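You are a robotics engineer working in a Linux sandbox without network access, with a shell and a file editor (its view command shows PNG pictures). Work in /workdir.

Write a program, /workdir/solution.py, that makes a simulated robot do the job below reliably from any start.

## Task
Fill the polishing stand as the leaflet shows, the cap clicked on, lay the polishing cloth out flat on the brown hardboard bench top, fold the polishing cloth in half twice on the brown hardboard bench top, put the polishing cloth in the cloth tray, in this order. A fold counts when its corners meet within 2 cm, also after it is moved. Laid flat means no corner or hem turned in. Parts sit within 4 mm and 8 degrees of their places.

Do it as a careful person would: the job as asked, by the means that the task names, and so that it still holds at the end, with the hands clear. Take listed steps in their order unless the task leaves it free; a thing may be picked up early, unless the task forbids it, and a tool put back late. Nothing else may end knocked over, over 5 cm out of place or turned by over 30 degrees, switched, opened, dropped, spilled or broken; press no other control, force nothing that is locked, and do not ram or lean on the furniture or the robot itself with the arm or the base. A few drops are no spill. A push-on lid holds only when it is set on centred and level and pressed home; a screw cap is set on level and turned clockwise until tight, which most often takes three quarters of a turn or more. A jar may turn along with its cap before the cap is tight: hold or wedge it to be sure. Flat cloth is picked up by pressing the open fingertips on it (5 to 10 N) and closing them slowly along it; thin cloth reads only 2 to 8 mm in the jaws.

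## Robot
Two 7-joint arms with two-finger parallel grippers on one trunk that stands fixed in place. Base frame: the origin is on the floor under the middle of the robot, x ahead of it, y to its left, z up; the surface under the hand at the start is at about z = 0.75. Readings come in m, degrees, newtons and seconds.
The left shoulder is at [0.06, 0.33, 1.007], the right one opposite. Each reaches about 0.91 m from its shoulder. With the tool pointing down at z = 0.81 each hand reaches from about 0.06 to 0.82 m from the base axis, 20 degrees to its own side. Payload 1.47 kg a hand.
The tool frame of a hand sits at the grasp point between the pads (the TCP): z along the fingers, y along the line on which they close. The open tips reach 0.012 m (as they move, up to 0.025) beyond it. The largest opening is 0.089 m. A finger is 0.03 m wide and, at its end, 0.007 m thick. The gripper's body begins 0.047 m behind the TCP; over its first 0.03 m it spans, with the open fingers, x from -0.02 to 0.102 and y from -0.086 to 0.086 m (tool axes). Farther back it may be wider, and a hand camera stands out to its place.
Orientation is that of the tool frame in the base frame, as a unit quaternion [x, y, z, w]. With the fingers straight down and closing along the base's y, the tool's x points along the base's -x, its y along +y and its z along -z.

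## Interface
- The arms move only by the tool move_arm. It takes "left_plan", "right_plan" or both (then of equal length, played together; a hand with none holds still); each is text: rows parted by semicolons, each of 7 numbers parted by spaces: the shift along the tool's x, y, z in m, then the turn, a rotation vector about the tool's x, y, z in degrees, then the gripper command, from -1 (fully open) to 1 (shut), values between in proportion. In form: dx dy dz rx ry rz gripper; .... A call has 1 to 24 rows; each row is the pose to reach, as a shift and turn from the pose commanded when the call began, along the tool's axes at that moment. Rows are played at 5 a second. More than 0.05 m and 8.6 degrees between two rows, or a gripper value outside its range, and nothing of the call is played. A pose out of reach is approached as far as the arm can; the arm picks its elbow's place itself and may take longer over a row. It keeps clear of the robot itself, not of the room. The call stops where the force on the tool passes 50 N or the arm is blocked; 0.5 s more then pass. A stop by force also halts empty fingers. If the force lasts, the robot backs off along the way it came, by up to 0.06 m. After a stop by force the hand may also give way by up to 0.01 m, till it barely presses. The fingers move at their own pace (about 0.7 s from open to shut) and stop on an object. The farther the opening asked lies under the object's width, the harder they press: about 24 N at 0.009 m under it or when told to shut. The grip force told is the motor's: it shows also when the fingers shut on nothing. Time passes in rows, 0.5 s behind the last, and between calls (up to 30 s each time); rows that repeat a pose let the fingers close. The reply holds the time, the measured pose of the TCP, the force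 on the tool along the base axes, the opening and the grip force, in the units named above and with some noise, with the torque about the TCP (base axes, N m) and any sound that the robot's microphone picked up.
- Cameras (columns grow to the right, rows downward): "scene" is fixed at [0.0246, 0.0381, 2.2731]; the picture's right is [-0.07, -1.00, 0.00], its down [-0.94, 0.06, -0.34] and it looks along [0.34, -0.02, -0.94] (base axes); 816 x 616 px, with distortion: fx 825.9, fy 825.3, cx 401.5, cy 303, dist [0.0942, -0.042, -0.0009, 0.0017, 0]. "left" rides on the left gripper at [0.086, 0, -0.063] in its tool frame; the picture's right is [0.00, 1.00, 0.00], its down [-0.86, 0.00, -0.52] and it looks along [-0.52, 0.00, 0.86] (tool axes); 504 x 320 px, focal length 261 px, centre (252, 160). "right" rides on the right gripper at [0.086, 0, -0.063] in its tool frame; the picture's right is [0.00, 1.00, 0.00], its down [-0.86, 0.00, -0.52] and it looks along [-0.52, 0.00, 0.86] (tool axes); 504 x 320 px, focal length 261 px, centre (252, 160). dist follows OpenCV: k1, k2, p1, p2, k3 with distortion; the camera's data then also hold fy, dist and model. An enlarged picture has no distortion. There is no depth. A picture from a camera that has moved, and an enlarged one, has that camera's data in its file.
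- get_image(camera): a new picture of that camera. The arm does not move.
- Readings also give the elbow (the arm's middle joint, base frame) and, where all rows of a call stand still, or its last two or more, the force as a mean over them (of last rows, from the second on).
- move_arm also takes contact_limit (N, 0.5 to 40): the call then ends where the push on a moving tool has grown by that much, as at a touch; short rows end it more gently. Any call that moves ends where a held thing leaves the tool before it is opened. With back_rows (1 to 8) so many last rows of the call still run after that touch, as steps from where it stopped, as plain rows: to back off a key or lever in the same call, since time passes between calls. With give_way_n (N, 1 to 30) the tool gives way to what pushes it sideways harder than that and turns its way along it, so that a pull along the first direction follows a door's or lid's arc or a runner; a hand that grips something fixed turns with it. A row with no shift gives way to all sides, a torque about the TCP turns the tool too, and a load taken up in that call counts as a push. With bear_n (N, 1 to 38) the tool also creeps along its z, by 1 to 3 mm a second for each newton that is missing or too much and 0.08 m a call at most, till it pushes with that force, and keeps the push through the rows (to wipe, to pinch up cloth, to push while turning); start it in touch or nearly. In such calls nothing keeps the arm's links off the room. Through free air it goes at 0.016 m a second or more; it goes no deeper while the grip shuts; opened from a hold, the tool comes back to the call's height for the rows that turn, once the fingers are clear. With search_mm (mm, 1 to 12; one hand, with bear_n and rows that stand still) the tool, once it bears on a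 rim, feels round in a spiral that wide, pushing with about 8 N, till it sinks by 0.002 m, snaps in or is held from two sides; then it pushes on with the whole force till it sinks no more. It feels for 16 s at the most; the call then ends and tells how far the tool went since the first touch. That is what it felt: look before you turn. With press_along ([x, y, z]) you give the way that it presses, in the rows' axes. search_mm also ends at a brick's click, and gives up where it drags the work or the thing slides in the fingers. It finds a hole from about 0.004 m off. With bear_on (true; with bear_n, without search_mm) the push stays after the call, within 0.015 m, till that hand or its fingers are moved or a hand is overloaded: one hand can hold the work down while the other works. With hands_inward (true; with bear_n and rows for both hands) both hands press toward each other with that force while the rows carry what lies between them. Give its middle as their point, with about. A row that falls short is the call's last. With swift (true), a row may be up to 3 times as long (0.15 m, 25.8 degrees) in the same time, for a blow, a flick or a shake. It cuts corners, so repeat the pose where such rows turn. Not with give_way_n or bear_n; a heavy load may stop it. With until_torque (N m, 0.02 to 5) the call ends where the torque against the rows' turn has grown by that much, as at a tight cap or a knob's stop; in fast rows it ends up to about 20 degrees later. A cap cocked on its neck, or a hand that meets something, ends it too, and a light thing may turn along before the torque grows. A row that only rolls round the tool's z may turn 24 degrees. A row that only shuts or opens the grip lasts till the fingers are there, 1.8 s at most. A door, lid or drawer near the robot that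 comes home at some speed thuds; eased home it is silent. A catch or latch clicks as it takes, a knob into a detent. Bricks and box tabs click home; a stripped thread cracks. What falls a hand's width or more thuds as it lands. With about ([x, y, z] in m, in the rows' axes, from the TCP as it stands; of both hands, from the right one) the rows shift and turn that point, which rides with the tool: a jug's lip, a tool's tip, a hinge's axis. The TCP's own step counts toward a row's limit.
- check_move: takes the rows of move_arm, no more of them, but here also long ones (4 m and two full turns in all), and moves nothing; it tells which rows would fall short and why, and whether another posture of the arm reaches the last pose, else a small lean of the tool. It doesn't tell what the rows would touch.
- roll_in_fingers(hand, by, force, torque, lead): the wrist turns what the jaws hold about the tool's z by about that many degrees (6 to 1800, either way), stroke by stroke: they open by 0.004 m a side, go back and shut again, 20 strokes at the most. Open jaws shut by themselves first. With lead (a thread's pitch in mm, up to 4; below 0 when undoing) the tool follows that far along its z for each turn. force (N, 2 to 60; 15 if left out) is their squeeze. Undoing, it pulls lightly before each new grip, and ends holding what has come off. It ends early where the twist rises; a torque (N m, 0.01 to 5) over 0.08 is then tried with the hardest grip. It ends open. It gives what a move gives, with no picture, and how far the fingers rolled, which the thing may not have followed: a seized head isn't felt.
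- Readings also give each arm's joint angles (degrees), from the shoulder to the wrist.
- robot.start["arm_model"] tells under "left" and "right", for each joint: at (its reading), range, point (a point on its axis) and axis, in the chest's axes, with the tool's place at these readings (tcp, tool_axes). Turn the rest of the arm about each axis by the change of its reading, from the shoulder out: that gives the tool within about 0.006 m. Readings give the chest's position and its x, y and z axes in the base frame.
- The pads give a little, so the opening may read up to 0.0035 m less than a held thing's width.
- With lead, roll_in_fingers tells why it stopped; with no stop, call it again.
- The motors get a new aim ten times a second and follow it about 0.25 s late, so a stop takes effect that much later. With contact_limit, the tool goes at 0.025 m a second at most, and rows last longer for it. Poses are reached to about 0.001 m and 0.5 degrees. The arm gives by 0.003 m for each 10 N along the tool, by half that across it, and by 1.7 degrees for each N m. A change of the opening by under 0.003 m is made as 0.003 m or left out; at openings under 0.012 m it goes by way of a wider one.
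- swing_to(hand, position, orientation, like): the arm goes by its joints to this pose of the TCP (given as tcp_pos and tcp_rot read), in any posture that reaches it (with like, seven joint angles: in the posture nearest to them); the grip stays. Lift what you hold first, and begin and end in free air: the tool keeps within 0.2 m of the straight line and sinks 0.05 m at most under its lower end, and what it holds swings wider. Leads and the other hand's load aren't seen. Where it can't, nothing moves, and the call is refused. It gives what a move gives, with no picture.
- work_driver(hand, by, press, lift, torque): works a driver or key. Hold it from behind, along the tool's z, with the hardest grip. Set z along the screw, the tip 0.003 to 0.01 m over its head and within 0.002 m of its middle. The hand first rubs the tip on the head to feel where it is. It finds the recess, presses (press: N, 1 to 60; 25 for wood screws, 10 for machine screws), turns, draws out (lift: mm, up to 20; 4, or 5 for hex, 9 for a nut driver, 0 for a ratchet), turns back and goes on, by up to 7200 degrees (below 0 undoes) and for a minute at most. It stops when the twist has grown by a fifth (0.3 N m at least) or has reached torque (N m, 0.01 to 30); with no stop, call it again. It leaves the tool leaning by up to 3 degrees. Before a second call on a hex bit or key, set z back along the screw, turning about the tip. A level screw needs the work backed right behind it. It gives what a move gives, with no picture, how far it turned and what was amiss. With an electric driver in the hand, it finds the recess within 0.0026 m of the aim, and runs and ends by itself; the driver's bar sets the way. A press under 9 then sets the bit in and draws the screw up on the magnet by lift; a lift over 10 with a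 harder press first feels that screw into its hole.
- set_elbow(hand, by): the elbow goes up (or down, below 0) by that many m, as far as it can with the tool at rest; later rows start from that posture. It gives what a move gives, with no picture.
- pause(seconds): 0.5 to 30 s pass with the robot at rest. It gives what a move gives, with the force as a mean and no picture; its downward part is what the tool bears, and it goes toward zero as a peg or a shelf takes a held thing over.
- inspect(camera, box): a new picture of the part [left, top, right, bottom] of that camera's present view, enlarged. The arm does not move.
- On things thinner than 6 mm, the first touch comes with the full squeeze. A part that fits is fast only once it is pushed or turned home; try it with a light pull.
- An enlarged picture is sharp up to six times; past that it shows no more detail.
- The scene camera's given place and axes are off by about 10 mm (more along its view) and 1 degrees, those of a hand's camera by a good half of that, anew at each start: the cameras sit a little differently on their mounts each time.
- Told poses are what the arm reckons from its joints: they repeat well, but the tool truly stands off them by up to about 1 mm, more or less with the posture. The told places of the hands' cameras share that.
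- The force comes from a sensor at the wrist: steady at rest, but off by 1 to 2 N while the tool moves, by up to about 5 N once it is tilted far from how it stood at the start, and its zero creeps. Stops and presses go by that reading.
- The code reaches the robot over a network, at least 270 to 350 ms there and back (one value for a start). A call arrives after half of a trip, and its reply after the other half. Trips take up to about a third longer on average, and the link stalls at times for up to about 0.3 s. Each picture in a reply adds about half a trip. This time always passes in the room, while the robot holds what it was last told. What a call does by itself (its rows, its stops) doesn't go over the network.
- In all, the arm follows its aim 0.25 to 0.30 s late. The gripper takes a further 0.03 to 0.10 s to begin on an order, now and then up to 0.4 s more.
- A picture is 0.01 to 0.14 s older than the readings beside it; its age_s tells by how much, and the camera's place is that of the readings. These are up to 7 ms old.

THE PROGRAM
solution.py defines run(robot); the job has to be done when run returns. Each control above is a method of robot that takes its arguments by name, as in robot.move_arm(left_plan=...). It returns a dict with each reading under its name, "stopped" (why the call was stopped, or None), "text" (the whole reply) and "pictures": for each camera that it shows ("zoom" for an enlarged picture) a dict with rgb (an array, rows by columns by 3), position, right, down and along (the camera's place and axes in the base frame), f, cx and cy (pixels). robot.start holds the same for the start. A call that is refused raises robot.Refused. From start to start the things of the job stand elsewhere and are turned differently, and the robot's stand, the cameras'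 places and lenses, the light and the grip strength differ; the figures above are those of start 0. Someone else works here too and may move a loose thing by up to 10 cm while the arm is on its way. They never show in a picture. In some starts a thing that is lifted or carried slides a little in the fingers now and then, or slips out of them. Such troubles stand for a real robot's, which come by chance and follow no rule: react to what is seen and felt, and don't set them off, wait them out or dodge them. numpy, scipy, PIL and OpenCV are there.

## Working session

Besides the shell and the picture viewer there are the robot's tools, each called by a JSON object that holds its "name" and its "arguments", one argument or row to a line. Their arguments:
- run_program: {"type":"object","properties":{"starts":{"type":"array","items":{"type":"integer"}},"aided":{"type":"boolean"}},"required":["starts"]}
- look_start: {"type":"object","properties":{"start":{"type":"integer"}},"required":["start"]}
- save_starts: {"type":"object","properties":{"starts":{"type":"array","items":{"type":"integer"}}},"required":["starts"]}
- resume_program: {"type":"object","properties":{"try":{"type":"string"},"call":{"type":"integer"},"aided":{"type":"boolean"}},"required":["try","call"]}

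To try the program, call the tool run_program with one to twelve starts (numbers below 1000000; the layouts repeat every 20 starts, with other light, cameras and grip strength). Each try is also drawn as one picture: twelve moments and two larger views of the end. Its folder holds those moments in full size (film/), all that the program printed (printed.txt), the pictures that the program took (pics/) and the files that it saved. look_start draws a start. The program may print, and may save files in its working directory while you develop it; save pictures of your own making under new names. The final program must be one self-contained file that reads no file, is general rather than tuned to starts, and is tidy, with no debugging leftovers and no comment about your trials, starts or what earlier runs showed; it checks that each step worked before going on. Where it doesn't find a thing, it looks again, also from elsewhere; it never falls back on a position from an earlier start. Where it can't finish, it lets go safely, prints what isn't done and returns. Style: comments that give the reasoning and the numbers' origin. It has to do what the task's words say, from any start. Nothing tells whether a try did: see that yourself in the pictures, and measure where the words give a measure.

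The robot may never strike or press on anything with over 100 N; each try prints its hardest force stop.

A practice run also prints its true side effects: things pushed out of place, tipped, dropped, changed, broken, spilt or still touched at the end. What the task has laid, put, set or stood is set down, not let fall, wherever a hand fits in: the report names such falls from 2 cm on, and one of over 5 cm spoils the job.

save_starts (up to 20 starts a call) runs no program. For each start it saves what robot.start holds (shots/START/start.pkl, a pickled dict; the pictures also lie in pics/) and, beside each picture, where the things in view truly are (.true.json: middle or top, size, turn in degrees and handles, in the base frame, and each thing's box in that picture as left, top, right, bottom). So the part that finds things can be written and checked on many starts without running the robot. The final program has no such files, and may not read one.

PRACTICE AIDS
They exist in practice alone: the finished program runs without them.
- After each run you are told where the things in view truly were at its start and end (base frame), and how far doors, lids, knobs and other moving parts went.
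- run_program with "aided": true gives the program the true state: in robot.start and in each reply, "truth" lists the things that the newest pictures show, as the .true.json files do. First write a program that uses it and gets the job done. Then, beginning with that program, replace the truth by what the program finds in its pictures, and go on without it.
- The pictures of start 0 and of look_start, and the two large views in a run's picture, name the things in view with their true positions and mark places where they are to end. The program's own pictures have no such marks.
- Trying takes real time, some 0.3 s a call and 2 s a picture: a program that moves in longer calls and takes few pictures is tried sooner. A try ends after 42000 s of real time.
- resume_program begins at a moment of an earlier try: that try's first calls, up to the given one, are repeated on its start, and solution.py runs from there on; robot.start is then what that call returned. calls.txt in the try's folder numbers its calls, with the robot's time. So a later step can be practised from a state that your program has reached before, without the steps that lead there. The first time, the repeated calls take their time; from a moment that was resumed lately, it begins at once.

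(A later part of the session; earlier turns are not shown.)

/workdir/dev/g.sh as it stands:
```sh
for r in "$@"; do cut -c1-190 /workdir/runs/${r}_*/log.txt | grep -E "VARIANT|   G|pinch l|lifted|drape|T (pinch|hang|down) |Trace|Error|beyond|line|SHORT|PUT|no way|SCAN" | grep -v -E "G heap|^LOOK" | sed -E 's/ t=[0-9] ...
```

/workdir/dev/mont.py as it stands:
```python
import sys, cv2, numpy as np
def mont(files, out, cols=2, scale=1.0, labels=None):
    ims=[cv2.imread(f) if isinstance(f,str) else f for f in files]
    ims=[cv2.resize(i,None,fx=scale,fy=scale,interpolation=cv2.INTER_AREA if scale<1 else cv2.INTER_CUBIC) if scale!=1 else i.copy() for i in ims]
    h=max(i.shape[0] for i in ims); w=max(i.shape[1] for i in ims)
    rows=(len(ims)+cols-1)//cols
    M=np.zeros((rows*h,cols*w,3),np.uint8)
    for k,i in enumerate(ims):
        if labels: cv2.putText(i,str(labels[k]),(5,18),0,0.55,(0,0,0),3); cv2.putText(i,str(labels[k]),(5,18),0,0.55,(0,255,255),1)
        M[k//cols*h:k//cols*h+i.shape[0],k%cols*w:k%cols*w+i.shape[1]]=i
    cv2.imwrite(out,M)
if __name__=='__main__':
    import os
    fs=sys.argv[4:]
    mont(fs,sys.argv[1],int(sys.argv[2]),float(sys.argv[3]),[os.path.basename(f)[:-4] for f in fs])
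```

```bash
cd /workdir; sh dev/g.sh 072; python3 dev/mont.py /tmp/m.png 4 0.9 runs/072_start110/z_*.png
```

```text
VARIANT ops=['pscan'],scan=[(-1,0,50,3,2,2,7,7),(1,0,50,3,2,2,7,7),(-1,30,50,3,4,4,7,7),(1,30,50,3,0,0,7,7),(-1,-30,50,3,3,10,7,10),(1,-30,50,3,3,10,7,10),(-1,0,54,3,2,8,10,10),(1,0,54,3,2,8
  SCAN (-1, 0, 0.05, 3, 2, 2, 7, 7) lever 37 h -1.0 F 5 w 3.5 2.9 d [77.  2.  2. 58.]
   G open [ 17.  18. 301. 310. 310. 319.] [[148, 95, 1], [-158, 46, 15], [-167, 46, 1], [141, 78, 1]]
  SCAN (1, 0, 0.05, 3, 2, 2, 7, 7) lever -11 h 0.4 F 8 w 8.3 8.3 d [ 4. 75. 44.  4.]
   G open [ 18.  20. 305. 312. 313. 320.] [[144, 95, 1], [-164, 44, 18], [-170, 35, 1], [139, 78, 1]]
  SCAN (-1, 30, 0.05, 3, 4, 4, 7, 7) lever -31 h 0.7 F 5 w 2.9 2.6 d [100.   5.   5.  55.]
   G open [ 13.  23. 299. 307. 309. 317.] [[141, 100, 9], [-162, 42, 21], [-169, 33, 1], [131, 96, 1]]
  SCAN (1, 30, 0.05, 3, 0, 0, 7, 7) lever 43 h 0.2 F 6 w 5.8 5.1 d [ 6. 63. 73.  4.]
   G open [  8.  10. 293. 293. 303. 303.] [[142, 100, 4], [-155, 39, 9], [-155, 39, 1], [132, 99, 1]]
   SHORT 0.018 ['left hand out of reach, approached as far as the arm can: row 17 (row 17: the arm is stretched; short by 0.018 m and 0.0 degrees)']
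   SHORT 0.017 ['left hand out of reach, approached as far as the arm can: row 1 (row 1: the arm is stretched; short by 0.017 m and 0.0 degrees)']
   SHORT 0.016 ['left hand out of reach, approached as far as the arm can: row 1 (row 1: the arm is stretched; short by 0.016 m and 0.0 degrees)']
   SHORT 0.016 ['left hand out of reach, approached as far as the arm can: row 1 (row 1: the arm is stretched; short by 0.015 m and 0.0 degrees)']
   SHORT 0.015 ['left hand out of reach, approached as far as the arm can: row 1 (row 1: the arm is stretched; short by 0.015 m and 0.0 degrees)']
   SHORT 0.037 ['left hand out of reach, approached as far as the arm can: row 2 (row 2: the arm is stretched; short by 0.009 m and 0.0 degrees)']
   SHORT 0.033 ['left hand out of reach, approached as far as the arm can: row 1 (row 1: the arm is stretched; short by 0.005 m and 0.0 degrees)']
   SHORT 0.028 ['left hand out of reach, approached as far as the arm can: row 1 (row 1: the arm is stretched; short by 0.003 m and 0.0 degrees)']
   SHORT 0.024 ['left hand out of reach, approached as far as the arm can: row 2 (row 2: the arm is stretched; short by 0.006 m and 0.0 degrees)']
   SHORT 0.021 ['left hand out of reach, approached as far as the arm can: row 1 (row 1: the arm is stretched; short by 0.005 m and 0.0 degrees)']
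   SHORT 0.020 ['left hand out of reach, approached as far as the arm can: row 1 (row 1: the arm is stretched; short by 0.001 m and 1.0 degrees)']
   SHORT 0.019 ['left hand out of reach, approached as far as the arm can: row 1 (row 1: the arm is stretched; short by 0.003 m and 1.0 degrees)']
   SHORT 0.017 ['left hand out of reach, approached as far as the arm can: row 1 (row 1: the arm is stretched; short by 0.004 m and 2.0 degrees)']
   SHORT 0.016 ['left hand out of reach, approached as far as the arm can: row 1 (row 1: the arm is stretched; short by 0.005 m and 3.0 degrees)']
   SHORT 0.016 ['left hand out of reach, approached as far as the arm can: row 1 (row 1: the arm is stretched; short by 0.006 m and 3.0 degrees)']
  SCAN (-1, -30, 0.05, 3, 3, 10, 7, 10) lever 49 h 32.0 F 0 w 25.3 25.3 d [0. 0. 0. 0.]
   SHORT 0.032 ['left hand out of reach, approached as far as the arm can: row 3 (row 3: the arm is stretched; short by 0.012 m and 0.0 degrees)']
   SHORT 0.032 ['left hand out of reach, approached as far as the arm can: row 1 (row 1: the arm is stretched; short by 0.011 m and 0.0 degrees)']
   SHORT 0.031 ['left hand out of reach, approached as far as the arm can: row 1 (row 1: the arm is stretched; short by 0.011 m and 0.0 degrees)']
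   SHORT 0.031 ['left hand out of reach, approached as far as the arm can: row 1 (row 1: the arm is stretched; short by 0.01 m and 0.0 degrees)']
   SHORT 0.030 ['left hand out of reach, approached as far as the arm can: row 1 (row 1: the arm is stretched; short by 0.01 m and 0.0 degrees)']
   SHORT 0.070 ['left hand out of reach, approached as far as the arm can: row 2 (row 2: the arm is stretched; short by 0.016 m and 0.0 degrees)']
   G open [  8.  10. 293. 293. 303. 303.] [[142, 100, 4], [-155, 39, 9], [-155, 39, 1], [132, 99, 1]]
  SCAN (1, -30, 0.05, 3, 3, 10, 7, 10) lever -34 h 0.4 F 9 w 8.0 6.7 d [ 1. 27. 17.  1.]
   G open [  8.  10. 301. 308. 311. 318.] [[140, 99, 4], [-164, 32, 5], [-171, 33, 1], [130, 98, 1]]
  SCAN (-1, 0, 0.054, 3, 2, 8, 10, 10) lever 22 h 0.0 F 10 w 12.2 11.5 d [45.  2.  2. 51.]
   SHORT 0.018 ['left hand out of reach, approached as far as the arm can: row 4 (row 4: the arm is stretched; short by 0.009 m and 0.0 degrees)']
   SHORT 0.018 ['left hand out of reach, approached as far as the arm can: row 1 (row 1: the arm is stretched; short by 0.009 m and 0.0 degrees)']
   SHORT 0.017 ['left hand out of reach, approached as far as the arm can: row 1 (row 1: the arm is stretched; short by 0.009 m and 0.0 degrees)']
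   SHORT 0.017 ['left hand out of reach, approached as far as the arm can: row 1 (row 1: the arm is stretched; short by 0.008 m and 0.0 degrees)']
   SHORT 0.016 ['left hand out of reach, approached as far as the arm can: row 1 (row 1: the arm is stretched; short by 0.008 m and 0.0 degrees)']
   SHORT 0.069 ['left hand out of reach, approached as far as the arm can: row 2 (row 2: the arm is stretched; short by 0.015 m and 0.0 degrees)']
   G open [  2.   9. 306. 307. 314. 315.] [[143, 91, 2], [-158, 35, 4], [-166, 35, 1], [144, 89, 1]]
  SCAN (1, 0, 0.054, 3, 2, 8, 10, 10) lever -23 h 0.2 F 13 w 12.8 12.5 d [ 3. 51. 18.  4.]
   G open [  2.   5. 298. 299. 299. 300.] [[134, 90, 2], [-159, 33, 2], [-159, 28, 1], [135, 89, 1]]
```

View /tmp/m.png

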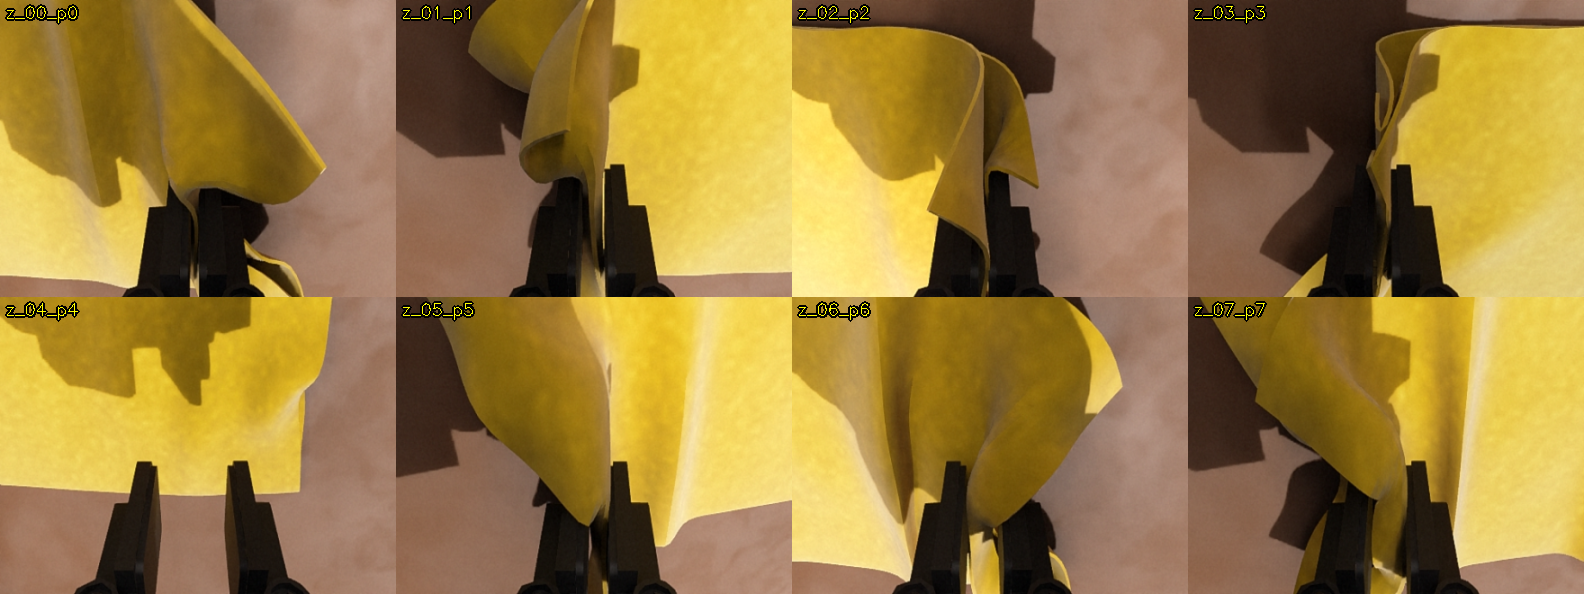

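```bash
cd /workdir && grep -n -B3 -A2 "STOP" runs/072_start110/log.txt | cut -c1-260; grep -h "T mid" runs/07[01]_start110/log.txt; python3 - <<'E'
import pickle
m=pickle.load(open('/workdir/shots/0/start.pkl','rb'))['arm_model']
print(m['left']['range'],m['right']['range'])
E
grep -n -A3 "STOP call" runs/061_start108/log.txt | cut -c1-250 | head -30; grep -B6 "STOP call 277" runs/061_start108/log.txt | cut -c1-250
```

```text
5-   G heap [  8.  16. 303. 309. 312. 317.] [[155, 83, 4], [-153, 67, 14], [-162, 67, 1], [150, 77, 1]]
6-   T p0 [[674, 39, 63], [399, 59, 15], [391, 60, 1], [669, 24, 18]] top 0.813
7-  SCAN (-1, 0, 0.05, 3, 2, 2, 7, 7) lever 37 h -1.0 F 5 w 3.5 2.9 d [77.  2.  2. 58.]
8:   STOP call 10 stopped in row 5 (left hand): the force on the tool passed its limit at 78 N (the readings are from after the 
9-LOOK open t=708 n=16 r=1 area 0.508 sides 320 140 317 155 diag 350 353 box 322 162 wav 12 whole True flat False flaws 1.3 1.1 1.7 1.1
10-  TRUE open 0.51 top 21 sides 310 17 310 18 diag 319 301 at [[148, 95, 1], [-158, 46, 15], [-167, 46, 1], [141, 78, 1]]
   T mid [[714, 73, 4], [551, 46, 145], [522, 27, 105], [709, 68, 1]] top 0.895
   T mid [[586, 38, 122], [403, 57, 15], [394, 57, 1], [636, 75, 6]] top 0.878
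[[-175.0, 175.0], [-116.0, 118.0], [-175.0, 175.0], [-3.0, 181.0], [-175.0, 175.0], [-95.0, 178.0], [-175.0, 175.0]] [[-175.0, 175.0], [-116.0, 118.0], [-175.0, 175.0], [-3.0, 181.0], [-175.0, 175.0], [-95.0, 178.0], [-175.0, 175.0]]
244:   STOP call 277 stopped in row 7 (left hand): the force on the tool passed its limit at 60 N (the readings are from after the 
245-LOOK spread t=640 n=279 r=18 area 0.383 sides 134 185 283 192 diag 307 221 box 290 190 wav 18 whole True flat False flaws 2.2 2.6
246-  TRUE open 0.38 top 56 sides 156 211 270 170 diag 314 133 at [[-134, -18, -61], [-31, -10, 56], [173, -21, 5], [-60, 114, 16]]
247-  spread sense -1 angle 62 stuck 0 edge 0 [ -8.4576 -34.2998] [0. 0.] [0.3397 0.2615] [0.5572 0.1436] deep [3, 2]
248:   STOP call 280 stopped in row 4 (right hand): the force on the tool passed its limit at 60 N (the readings are from after the
249-   poised stopped in row 4 (right hand): the force on the tool passed its limit at 60 N (the readings are from after the stop) (hand on the other arm); the commanded pose is now the measured one
250-   failed left right
251:   STOP call 281 stopped in row 4 (left hand): the arm was blocked (arm near the other arm); the commanded pose is now the meas
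252:   STOP call 282 stopped in row 5 (right hand): the arm was blocked (hand on the other arm); the commanded pose is now the meas
253-LOOK spread t=647 n=284 r=18 area 0.373 sides 134 181 290 184 diag 304 220 box 289 189 wav 17 whole True flat False flaws 1.8 2.8 1.9
254-  TRUE open 0.38 top 56 sides 156 211 270 170 diag 314 133 at [[-133, -20, -61], [-30, -12, 56], [174, -23, 5], [-59, 112, 16]]
255-  spread sense -1 angle 61 stuck 1 edge 0 [-16.4289 -33.9521] [0. 0.] [0.3378 0.2638] [0.5568 0.1443] deep [2, 0]
256:   STOP call 285 stopped in row 4 (right hand): the arm was blocked (hand on the other arm); the commanded pose is now the meas
257-   poised stopped in row 4 (right hand): the arm was blocked (hand on the other arm); the commanded pose is now the measured one
258-   failed left right
259:   STOP call 286 stopped in row 1 (left hand): the arm was blocked (arm near the other arm); the commanded pose is now the meas
260:   STOP call 287 stopped in row 4 (right hand): the arm was blocked (hand on the other arm); the commanded pose is now the meas
261-LOOK spread t=654 n=289 r=18 area 0.373 sides 128 187 289 185 diag 303 220 box 288 189 wav 15 whole True flat False flaws 1.9 2.8 2.0
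262-  TRUE open 0.38 top 56 sides 156 211 270 170 diag 314 133 at [[-133, -20, -61], [-30, -12, 56], [174, -23, 5], [-59, 112, 16]]
263-  no way to spread
--
282:   STOP call 307 stopped in row 5 (right hand): the force on the tool passed its limit at 59 N (the readings are from after the
283-LOOK swivel t=682 n=309 r=19 area 0.354 sides 117 182 276 184 diag 290 210 box 281 187 wav 18 whole True flat False flaws 2.2 2.8
284-  TRUE open 0.38 top 56 sides 156 211 270 170 diag 314 133 at [[-129, -24, -61], [-26, -16, 56], [178, -27, 5], [-55, 108, 16]]
285-  GAPS swivel half False quarter False [133. 156. 170. 211. 270. 314.]
--
610:   STOP call 858 stopped in row 3 (left hand): the held thing left the tool; the commanded pose is now the measured one
611-LOOK swivel t=1989 n=862 r=72 area 0.496 sides 322 157 297 153 diag 350 342 box 321 163 wav 13 whole True flat False flaws 1.1 1.1 0.9 1.9
612-  TRUE open 0.5 top 22 sides 66 285 64 293 diag 308 285 at [[157, 73, 7], [139, 11, 21], [-146, 21, 19], [-136, 84, 17]]
613-  GAPS swivel half True quarter False [ 64.  66. 285. 285. 293. 308.]
  spread sense -1 angle 52 stuck 0 edge 0 [116.6399  66.147 ] [-3. 18.] [0.4855 0.271 ] [0.5931 0.1867] deep [11, 15]
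   differs 0.01 0.14
   landed l h 1.4 F 8 r h 8.0 F 4
   pinch l w 2.4 r w 8.4
   taut at 135 pull 1.3 w 2.4 5.6
   laid None 0.0024 0.0076
   STOP call 277 stopped in row 7 (left hand): the force on the tool passed its limit at 60 N (the readings are from after the 
```

```bash
cd /workdir && sed -n '244p;262,283p' runs/061_start108/log.txt | cut -c1-330; sed -n '265,284p' runs/061_start108/calls.txt | tr '\n' ';'; ls runs/061_start108 | head -30; python3 - <<'E'
import pickle,numpy as np,cv2
R=pickle.load(open('/workdir/runs/061_start108/rec.pkl','rb'))
ims=[]
for q in R:
    if 274<q['n']<290:
        p=q['pic']; print(q['n'],q['arm'],np.round(p['position'],3),np.round(p['along'],2)); ims.append(p['rgb'][...,::-1])
cv2.imwrite('/tmp/m.png',np.vstack([np.hstack(ims[i:i+2]) for i in (0,2)]))
E
```

```text
   STOP call 277 stopped in row 7 (left hand): the force on the tool passed its limit at 60 N (the readings are from after the 
  TRUE open 0.38 top 56 sides 156 211 270 170 diag 314 133 at [[-133, -20, -61], [-30, -12, 56], [174, -23, 5], [-59, 112, 16]]
  no way to spread
   SHORT 0.628 ['right hand out of reach, approached as far as the arm can: row 1 (row 1: the arm would meet the other arm; short by 0.031 m and 0.0 degrees)']
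   SHORT 0.628 ['right hand out of reach, approached as far as the arm can: row 1 (row 1: the arm would meet the other arm; short by 0.035 m and 0.0 degrees)']
   SHORT 0.628 ['right hand out of reach, approached as far as the arm can: row 1 (row 1: the arm would meet the other arm; short by 0.035 m and 0.0 degrees)']
   SHORT 0.628 ['right hand out of reach, approached as far as the arm can: row 1 (row 1: the arm would meet the other arm; short by 0.035 m and 0.0 degrees)']
   SHORT 0.628 ['right hand out of reach, approached as far as the arm can: row 1 (row 1: the arm would meet the other arm; short by 0.035 m and 0.0 degrees)']
   REFUSED swing_to it found no way there; nothing moved
   SHORT 0.094 ['left hand out of reach, approached as far as the arm can: row 11 (row 11: the arm would meet the other arm; short by 0.005 m and 3.0 degrees)']
   SHORT 0.144 ['left hand out of reach, approached as far as the arm can: row 1 (row 1: the arm would meet the other arm; short by 0.007 m and 5.0 degrees)']
   SHORT 0.144 ['left hand out of reach, approached as far as the arm can: row 1 (row 1: the arm would meet the other arm; short by 0.007 m and 5.0 degrees)']
   SHORT 0.144 ['left hand out of reach, approached as far as the arm can: row 1 (row 1: the arm would meet the other arm; short by 0.007 m and 5.0 degrees)']
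   SHORT 0.144 ['left hand out of reach, approached as far as the arm can: row 1 (row 1: the arm would meet the other arm; short by 0.007 m and 5.0 degrees)']
   differs 0.01 0.01
   SHORT 0.184 ['left hand out of reach, approached as far as the arm can: row 1 (row 1: the arm would meet the other arm; short by 0.01 m and 0.0 degrees)']
   SHORT 0.184 ['left hand out of reach, approached as far as the arm can: row 1 (row 1: the arm would meet the other arm; short by 0.01 m and 0.0 degrees)']
   SHORT 0.184 ['left hand out of reach, approached as far as the arm can: row 1 (row 1: the arm would meet the other arm; short by 0.01 m and 0.0 degrees)']
   SHORT 0.184 ['left hand out of reach, approached as far as the arm can: row 1 (row 1: the arm would meet the other arm; short by 0.01 m and 0.0 degrees)']
   SHORT 0.184 ['left hand out of reach, approached as far as the arm can: row 1 (row 1: the arm would meet the other arm; short by 0.01 m and 0.0 degrees)']
   no landing an arm fell short [ 0.7 -0.8  0.2]
   STOP call 307 stopped in row 5 (right hand): the force on the tool passed its limit at 59 N (the readings are from after the
LOOK swivel t=682 n=309 r=19 area 0.354 sides 117 182 276 184 diag 290 210 box 281 187 wav 18 whole True flat False flaws 2.2 2.8
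265 600.7 s get_image;266 601.2 s get_image;267 612.5 s move_arm;268 612.9 s get_image;269 616.1 s move_arm;270 618.2 s move_arm;271 621.0 s move_arm;272 622.8 s move_arm;273 627.7 s move_arm;274 632.7 s move_arm;275 635.4 s move_arm;276 637.3 s move_arm;277 639.6 s move_arm;278 640.0 s get_image;279 640.5 s get_image;280 643.8 s move_arm;281 645.4 s move_arm;282 647.2 s move_arm;283 647.5 s get_image;284 648.1 s get_image;calls.txt
film
film.png
hem_05_swivel.pkl
hem_26_fold.pkl
hem_27_swivel.pkl
hem_28_fold.pkl
hem_31_swivel.pkl
hem_35_fold.pkl
hem_36_swivel.pkl
hem_38_fold.pkl
hem_44_fold.pkl
hem_45_swivel.pkl
log.txt
pics
printed.txt
rec.pkl
solution.py
top_01_heap.png
top_02_spread.png
top_03_spread.png
top_04_spread.png
top_05_swivel.png
top_06_spread.png
top_07_spread.png
top_08_spread.png
top_09_brush.png
top_10_brush.png
top_11_spread.png
top_12_brush.png
278 left [0.407 0.378 1.004] [-0.17 -0.37 -0.91]
279 right [0.342 0.252 0.989] [-0.02 -0.47 -0.88]
283 left [0.461 0.351 1.085] [-0.27 -0.22 -0.94]
284 right [0.354 0.248 1.062] [-0.09 -0.44 -0.9 ]
288 left [0.487 0.334 1.109] [-0.3  -0.14 -0.94]
289 right [0.357 0.247 1.081] [-0.11 -0.42 -0.9 ]
```

View /tmp/m.png

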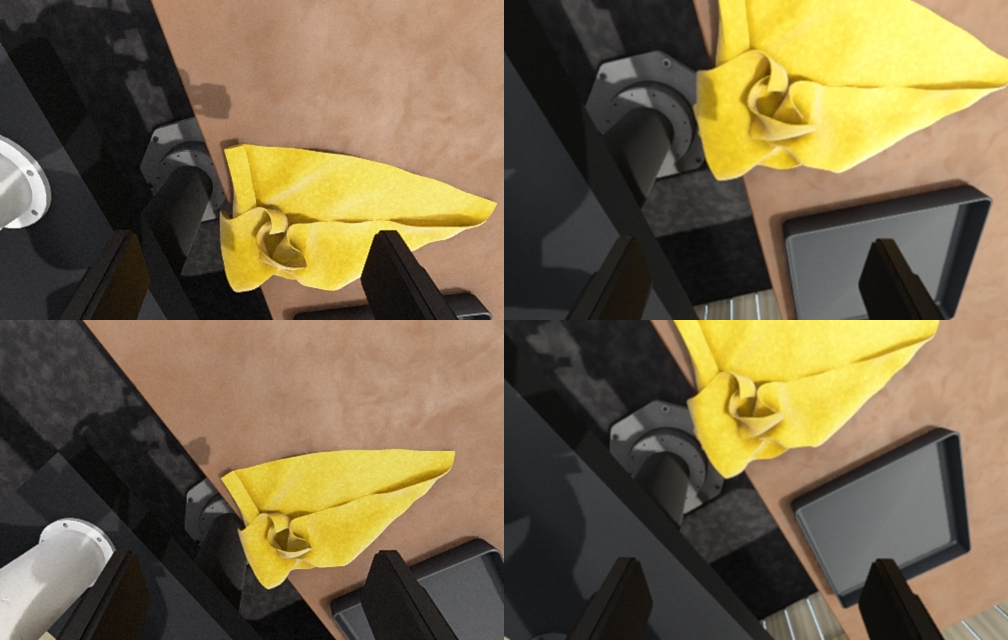

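```bash
cd /workdir && sed -n 1,150p src/20_camera.py; cat dev/fake3.py | head -60
```

```text
# ----------------------------------------------------------------------------
# Pictures
# ----------------------------------------------------------------------------


# The hand camera in the tool frame, from the robot's description: its place,
# and its right, down and along axes as columns.
CAMERA_PLACE = np.array([0.0865, 0.0, -0.0633])
CAMERA_AXES = np.array([[0.0, -0.856, -0.517], [1.0, 0.0, 0.0], [0.0, -0.517, 0.856]])


class View:
    """A hand camera's picture.

    `mount` corrects the camera's told pose: a shift in m and a rotation
    vector in radians, both along the camera's own axes. `bench` is the
    bench's colour as this camera showed it before, if known.
    """

    def __init__(self, picture, mount=np.zeros(6), opening=OPEN, bench=None):
        self.rgb = np.ascontiguousarray(picture["rgb"], np.uint8)
        self.f, self.centre = float(picture["f"]), np.array([picture["cx"], picture["cy"]], float)
        self.told_place = np.array(picture["position"], float)
        axes = np.array([picture["right"], picture["down"], picture["along"]], float).T
        self.told_axes = Rotation.from_matrix(axes).as_matrix()
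        R = Rotation.from_matrix(self.told_axes @ CAMERA_AXES.T).as_matrix()
        self.tool = frame(self.told_place - R @ CAMERA_PLACE, R)
        self.opening, self.masks = opening, {}
        self.bench = bench_colour(self.rgb, bench)
        self.correct(mount)

    @cached_property
    def tone(self):
        """Log ratios of red and of blue to green, and log green, each less the bench's.

        Measured against the bench they hardly change with exposure or colour cast.
        """
        rgb = cv2.GaussianBlur(self.rgb.astype(np.float32), (0, 0), 0.7)
        r, g, b = cv2.split(np.log((rgb + 6) / (self.bench + 6)))
        return np.dstack([r - g, b - g, g])

    def mask(self, colour):
        if colour not in self.masks:
            self.masks[colour] = self.classify(colour)
        return self.masks[colour]

    def classify(self, colour):
        """1.0 where the picture has this colour; the bounds lie between the things' measured tones."""
        r, b, g = cv2.split(self.tone)
        yellowness = -(r + b)
        # In full sun red and green clip, and yellow shows only as a lack of blue.
        lit = self.rgb[..., :2].min(axis=2).astype(np.float32)
        pale = (lit > 240) * np.clip((lit - self.rgb[..., 2] - 12) / 30, 0, 1)
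        rules = {
            "bench": lambda: (np.hypot(r - 0.03, b + 0.02) < 0.14) & (yellowness < 0.1) & (g > -0.9) & (g < 0.3),
            "brown": lambda: (r > 0.11 - 0.1 * np.minimum(g, 0)) & (b > -0.11 - 0.85 * r),
            "white": lambda: (r < -0.12) & (b > 0.02) & (b < 0.36) & (yellowness < 0.2) & (g > -0.3),
            "shaded white": lambda: (r < -0.1) & (b > -0.1) & (b < 0.36) & (yellowness < 0.25) & (g > -0.6),
            "green": lambda: (r < -0.52) & (b < 0.08),
            "blue": lambda: (r < -0.5) & (b > 0.22) & (yellowness > 0.03),
            "navy": lambda: (b > 0.33) & (yellowness < 0.03),
            "yellow": lambda: np.maximum((yellowness > 0.33) & (r > np.interp(g, [-0.3, 0], [-0.3, -0.42])), pale),
            "wood": lambda: (yellowness > 0.1) & (yellowness < 0.36) & (b < 0.07),
            "grey": lambda: (r < -0.15) & (b > 0.12) & (np.abs(yellowness) < 0.15) & (g < 0.25),
        }
        return rules[colour]().astype(np.float32)

    @cached_property
    def clear(self):
        """1.0 where the hand's own fingers do not hide the scene."""
        clear = np.ones(self.rgb.shape[:2], np.float32)
        for low, high in finger_boxes(self.opening):
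            self.fill(clear, moved(self.tool, box_corners(low, high)), 0.0)
        return cv2.erode(clear, np.ones((5, 5), np.uint8))

    def without(self, things):
        """A copy in which all that these things cover counts as unseen."""
        view = copy.copy(self)
        view.clear = self.clear.copy()
        for thing in things:
            if np.all((moved(thing.T, thing.shape.points) - self.place) @ self.axes[:, 2] > 0.01):
                view.clear *= 1 - cv2.dilate(thing.shape.silhouette(self, thing.T), np.ones((3, 3), np.uint8))
        return view

    def besides(self, colour):
        """A copy in which all of a colour counts as unseen."""
        view = copy.copy(self)
        view.clear = self.clear * (1 - cv2.dilate(self.mask(colour), np.ones((3, 3), np.uint8)))
        return view

    def fill(self, image, points, value):
        """Paint the convex outline of points in space."""
        pixels = np.clip(self.project(points), -5000, 5000)
        cv2.fillConvexPoly(image, cv2.convexHull(np.round(pixels * 8).astype(np.int32)), value, shift=3)
        return image

    def correct(self, mount):
        self.place = self.told_place + self.told_axes @ mount[:3]
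        self.axes = self.told_axes @ Rotation.from_rotvec(mount[3:6]).as_matrix()

    def project(self, points):
        """Pixel indices of points; the told centre counts from the first pixel's corner."""
        local = (np.asarray(points, float) - self.place) @ self.axes
        return self.f * local[..., :2] / np.maximum(local[..., 2:], 1e-4) + self.centre - 0.5

    def rays(self, pixels):
        flat = (np.asarray(pixels, float) + 0.5 - self.centre) / self.f
        return np.concatenate([flat, np.ones_like(flat[..., :1])], -1) @ self.axes.T

    def on_plane(self, pixels, z):
        rays = self.rays(pixels)
        return self.place + rays * ((z - self.place[2]) / np.minimum(rays[..., 2:], -1e-3))

    def sees(self, points, margin=2):
        """Which points are in the picture and not behind a finger."""
        uv = self.project(points)
        rows, columns = self.rgb.shape[:2]
        inside = ((uv[..., 0] >= margin) & (uv[..., 0] <= columns - 1 - margin)
                  & (uv[..., 1] >= margin) & (uv[..., 1] <= rows - 1 - margin))
        u, v = np.moveaxis(np.where(inside[..., None], uv, 0).round().astype(int), -1, 0)
        return inside & (self.clear[v, u] > 0)

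    def sample(self, image, points):
        """Values of `image` where a 2-D array of points appears."""
        uv = self.project(points).astype(np.float32)
        return cv2.remap(image, uv[..., 0], uv[..., 1], cv2.INTER_LINEAR, borderMode=cv2.BORDER_CONSTANT)


class Chart:
    """A raster on a level plane: rows run along the base's x, columns along y."""

    def __init__(self, low, high, cell):
        self.low, self.cell = np.array(low, float), cell
        self.shape = tuple(np.ceil((np.array(high) - self.low) / cell).astype(int) + 1)

    def points(self, z):
        i, j = np.indices(self.shape)
        return np.stack([self.low[0] + i * self.cell, self.low[1] + j * self.cell, np.full(self.shape, z)], -1)

    def place(self, pixels):
        """Base x, y of OpenCV's (column, row) pairs."""
        return self.low + np.asarray(pixels, float)[..., ::-1] * self.cell

    def pixel(self, xy):
        return ((np.asarray(xy, float)[..., :2] - self.low) / self.cell)[..., ::-1]

    def lookup(self, image, xy):
        index = self.pixel(xy)[..., ::-1]
        return ndimage.map_coordinates(image, np.moveaxis(index, -1, 0), order=1, mode="nearest")

exec(open('/workdir/dev/fake2.py').read().split("if __name__")[0])
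for n in map(int,sys.argv[1:]):
    c=setup(n); home(c); st=Stower(c); to=unit(c.tray.T[:2,3]-c.site)
    o=Syn(c.site,0.08,0.08,heading(to)+45+5)
    start=c.site+0.088*to; way=st.trail(start,to); arm=c.right
    end=way[-1]; mid=end[0]-0.088*direction(end[1]); sq=[mid+0.113*direction(end[1]+90*k) for k in range(4)]
    res=[]
    log=lambda *a:res.append(a)
    r0=c.rig.robot.rows; st.stow(o,to)
    spin=res[0][1]
    P=[st.pose(xy,tool(y+spin),h,0) for xy,y,h in way]
    print(n,'site',c.site.round(2),'tray',c.tray.T[:2,3].round(2),res[0],'beyond %.0f'%(1000*c.beyond_tray(np.array(sq)).max()),'tw %.0f'%max(abs(arm.twist(*p)) for p in P),'reach',all(arm.bends(*p) for p in P),'lean %.0f'%max(np.degrees(np.arccos(-p[1][2,2])) for p in P),'room %.0f'%(1000*min(c.hands.room(*p,0) for p in P)),'open',arm.grip,'stand %.0f'%(1000*min(np.linalg.norm(c.stand.cloud[:,:2]-(xy-0.2*direction(y)),axis=1).min() for xy,y,h in way)),'rows',c.rig.robot.rows-r0)
```

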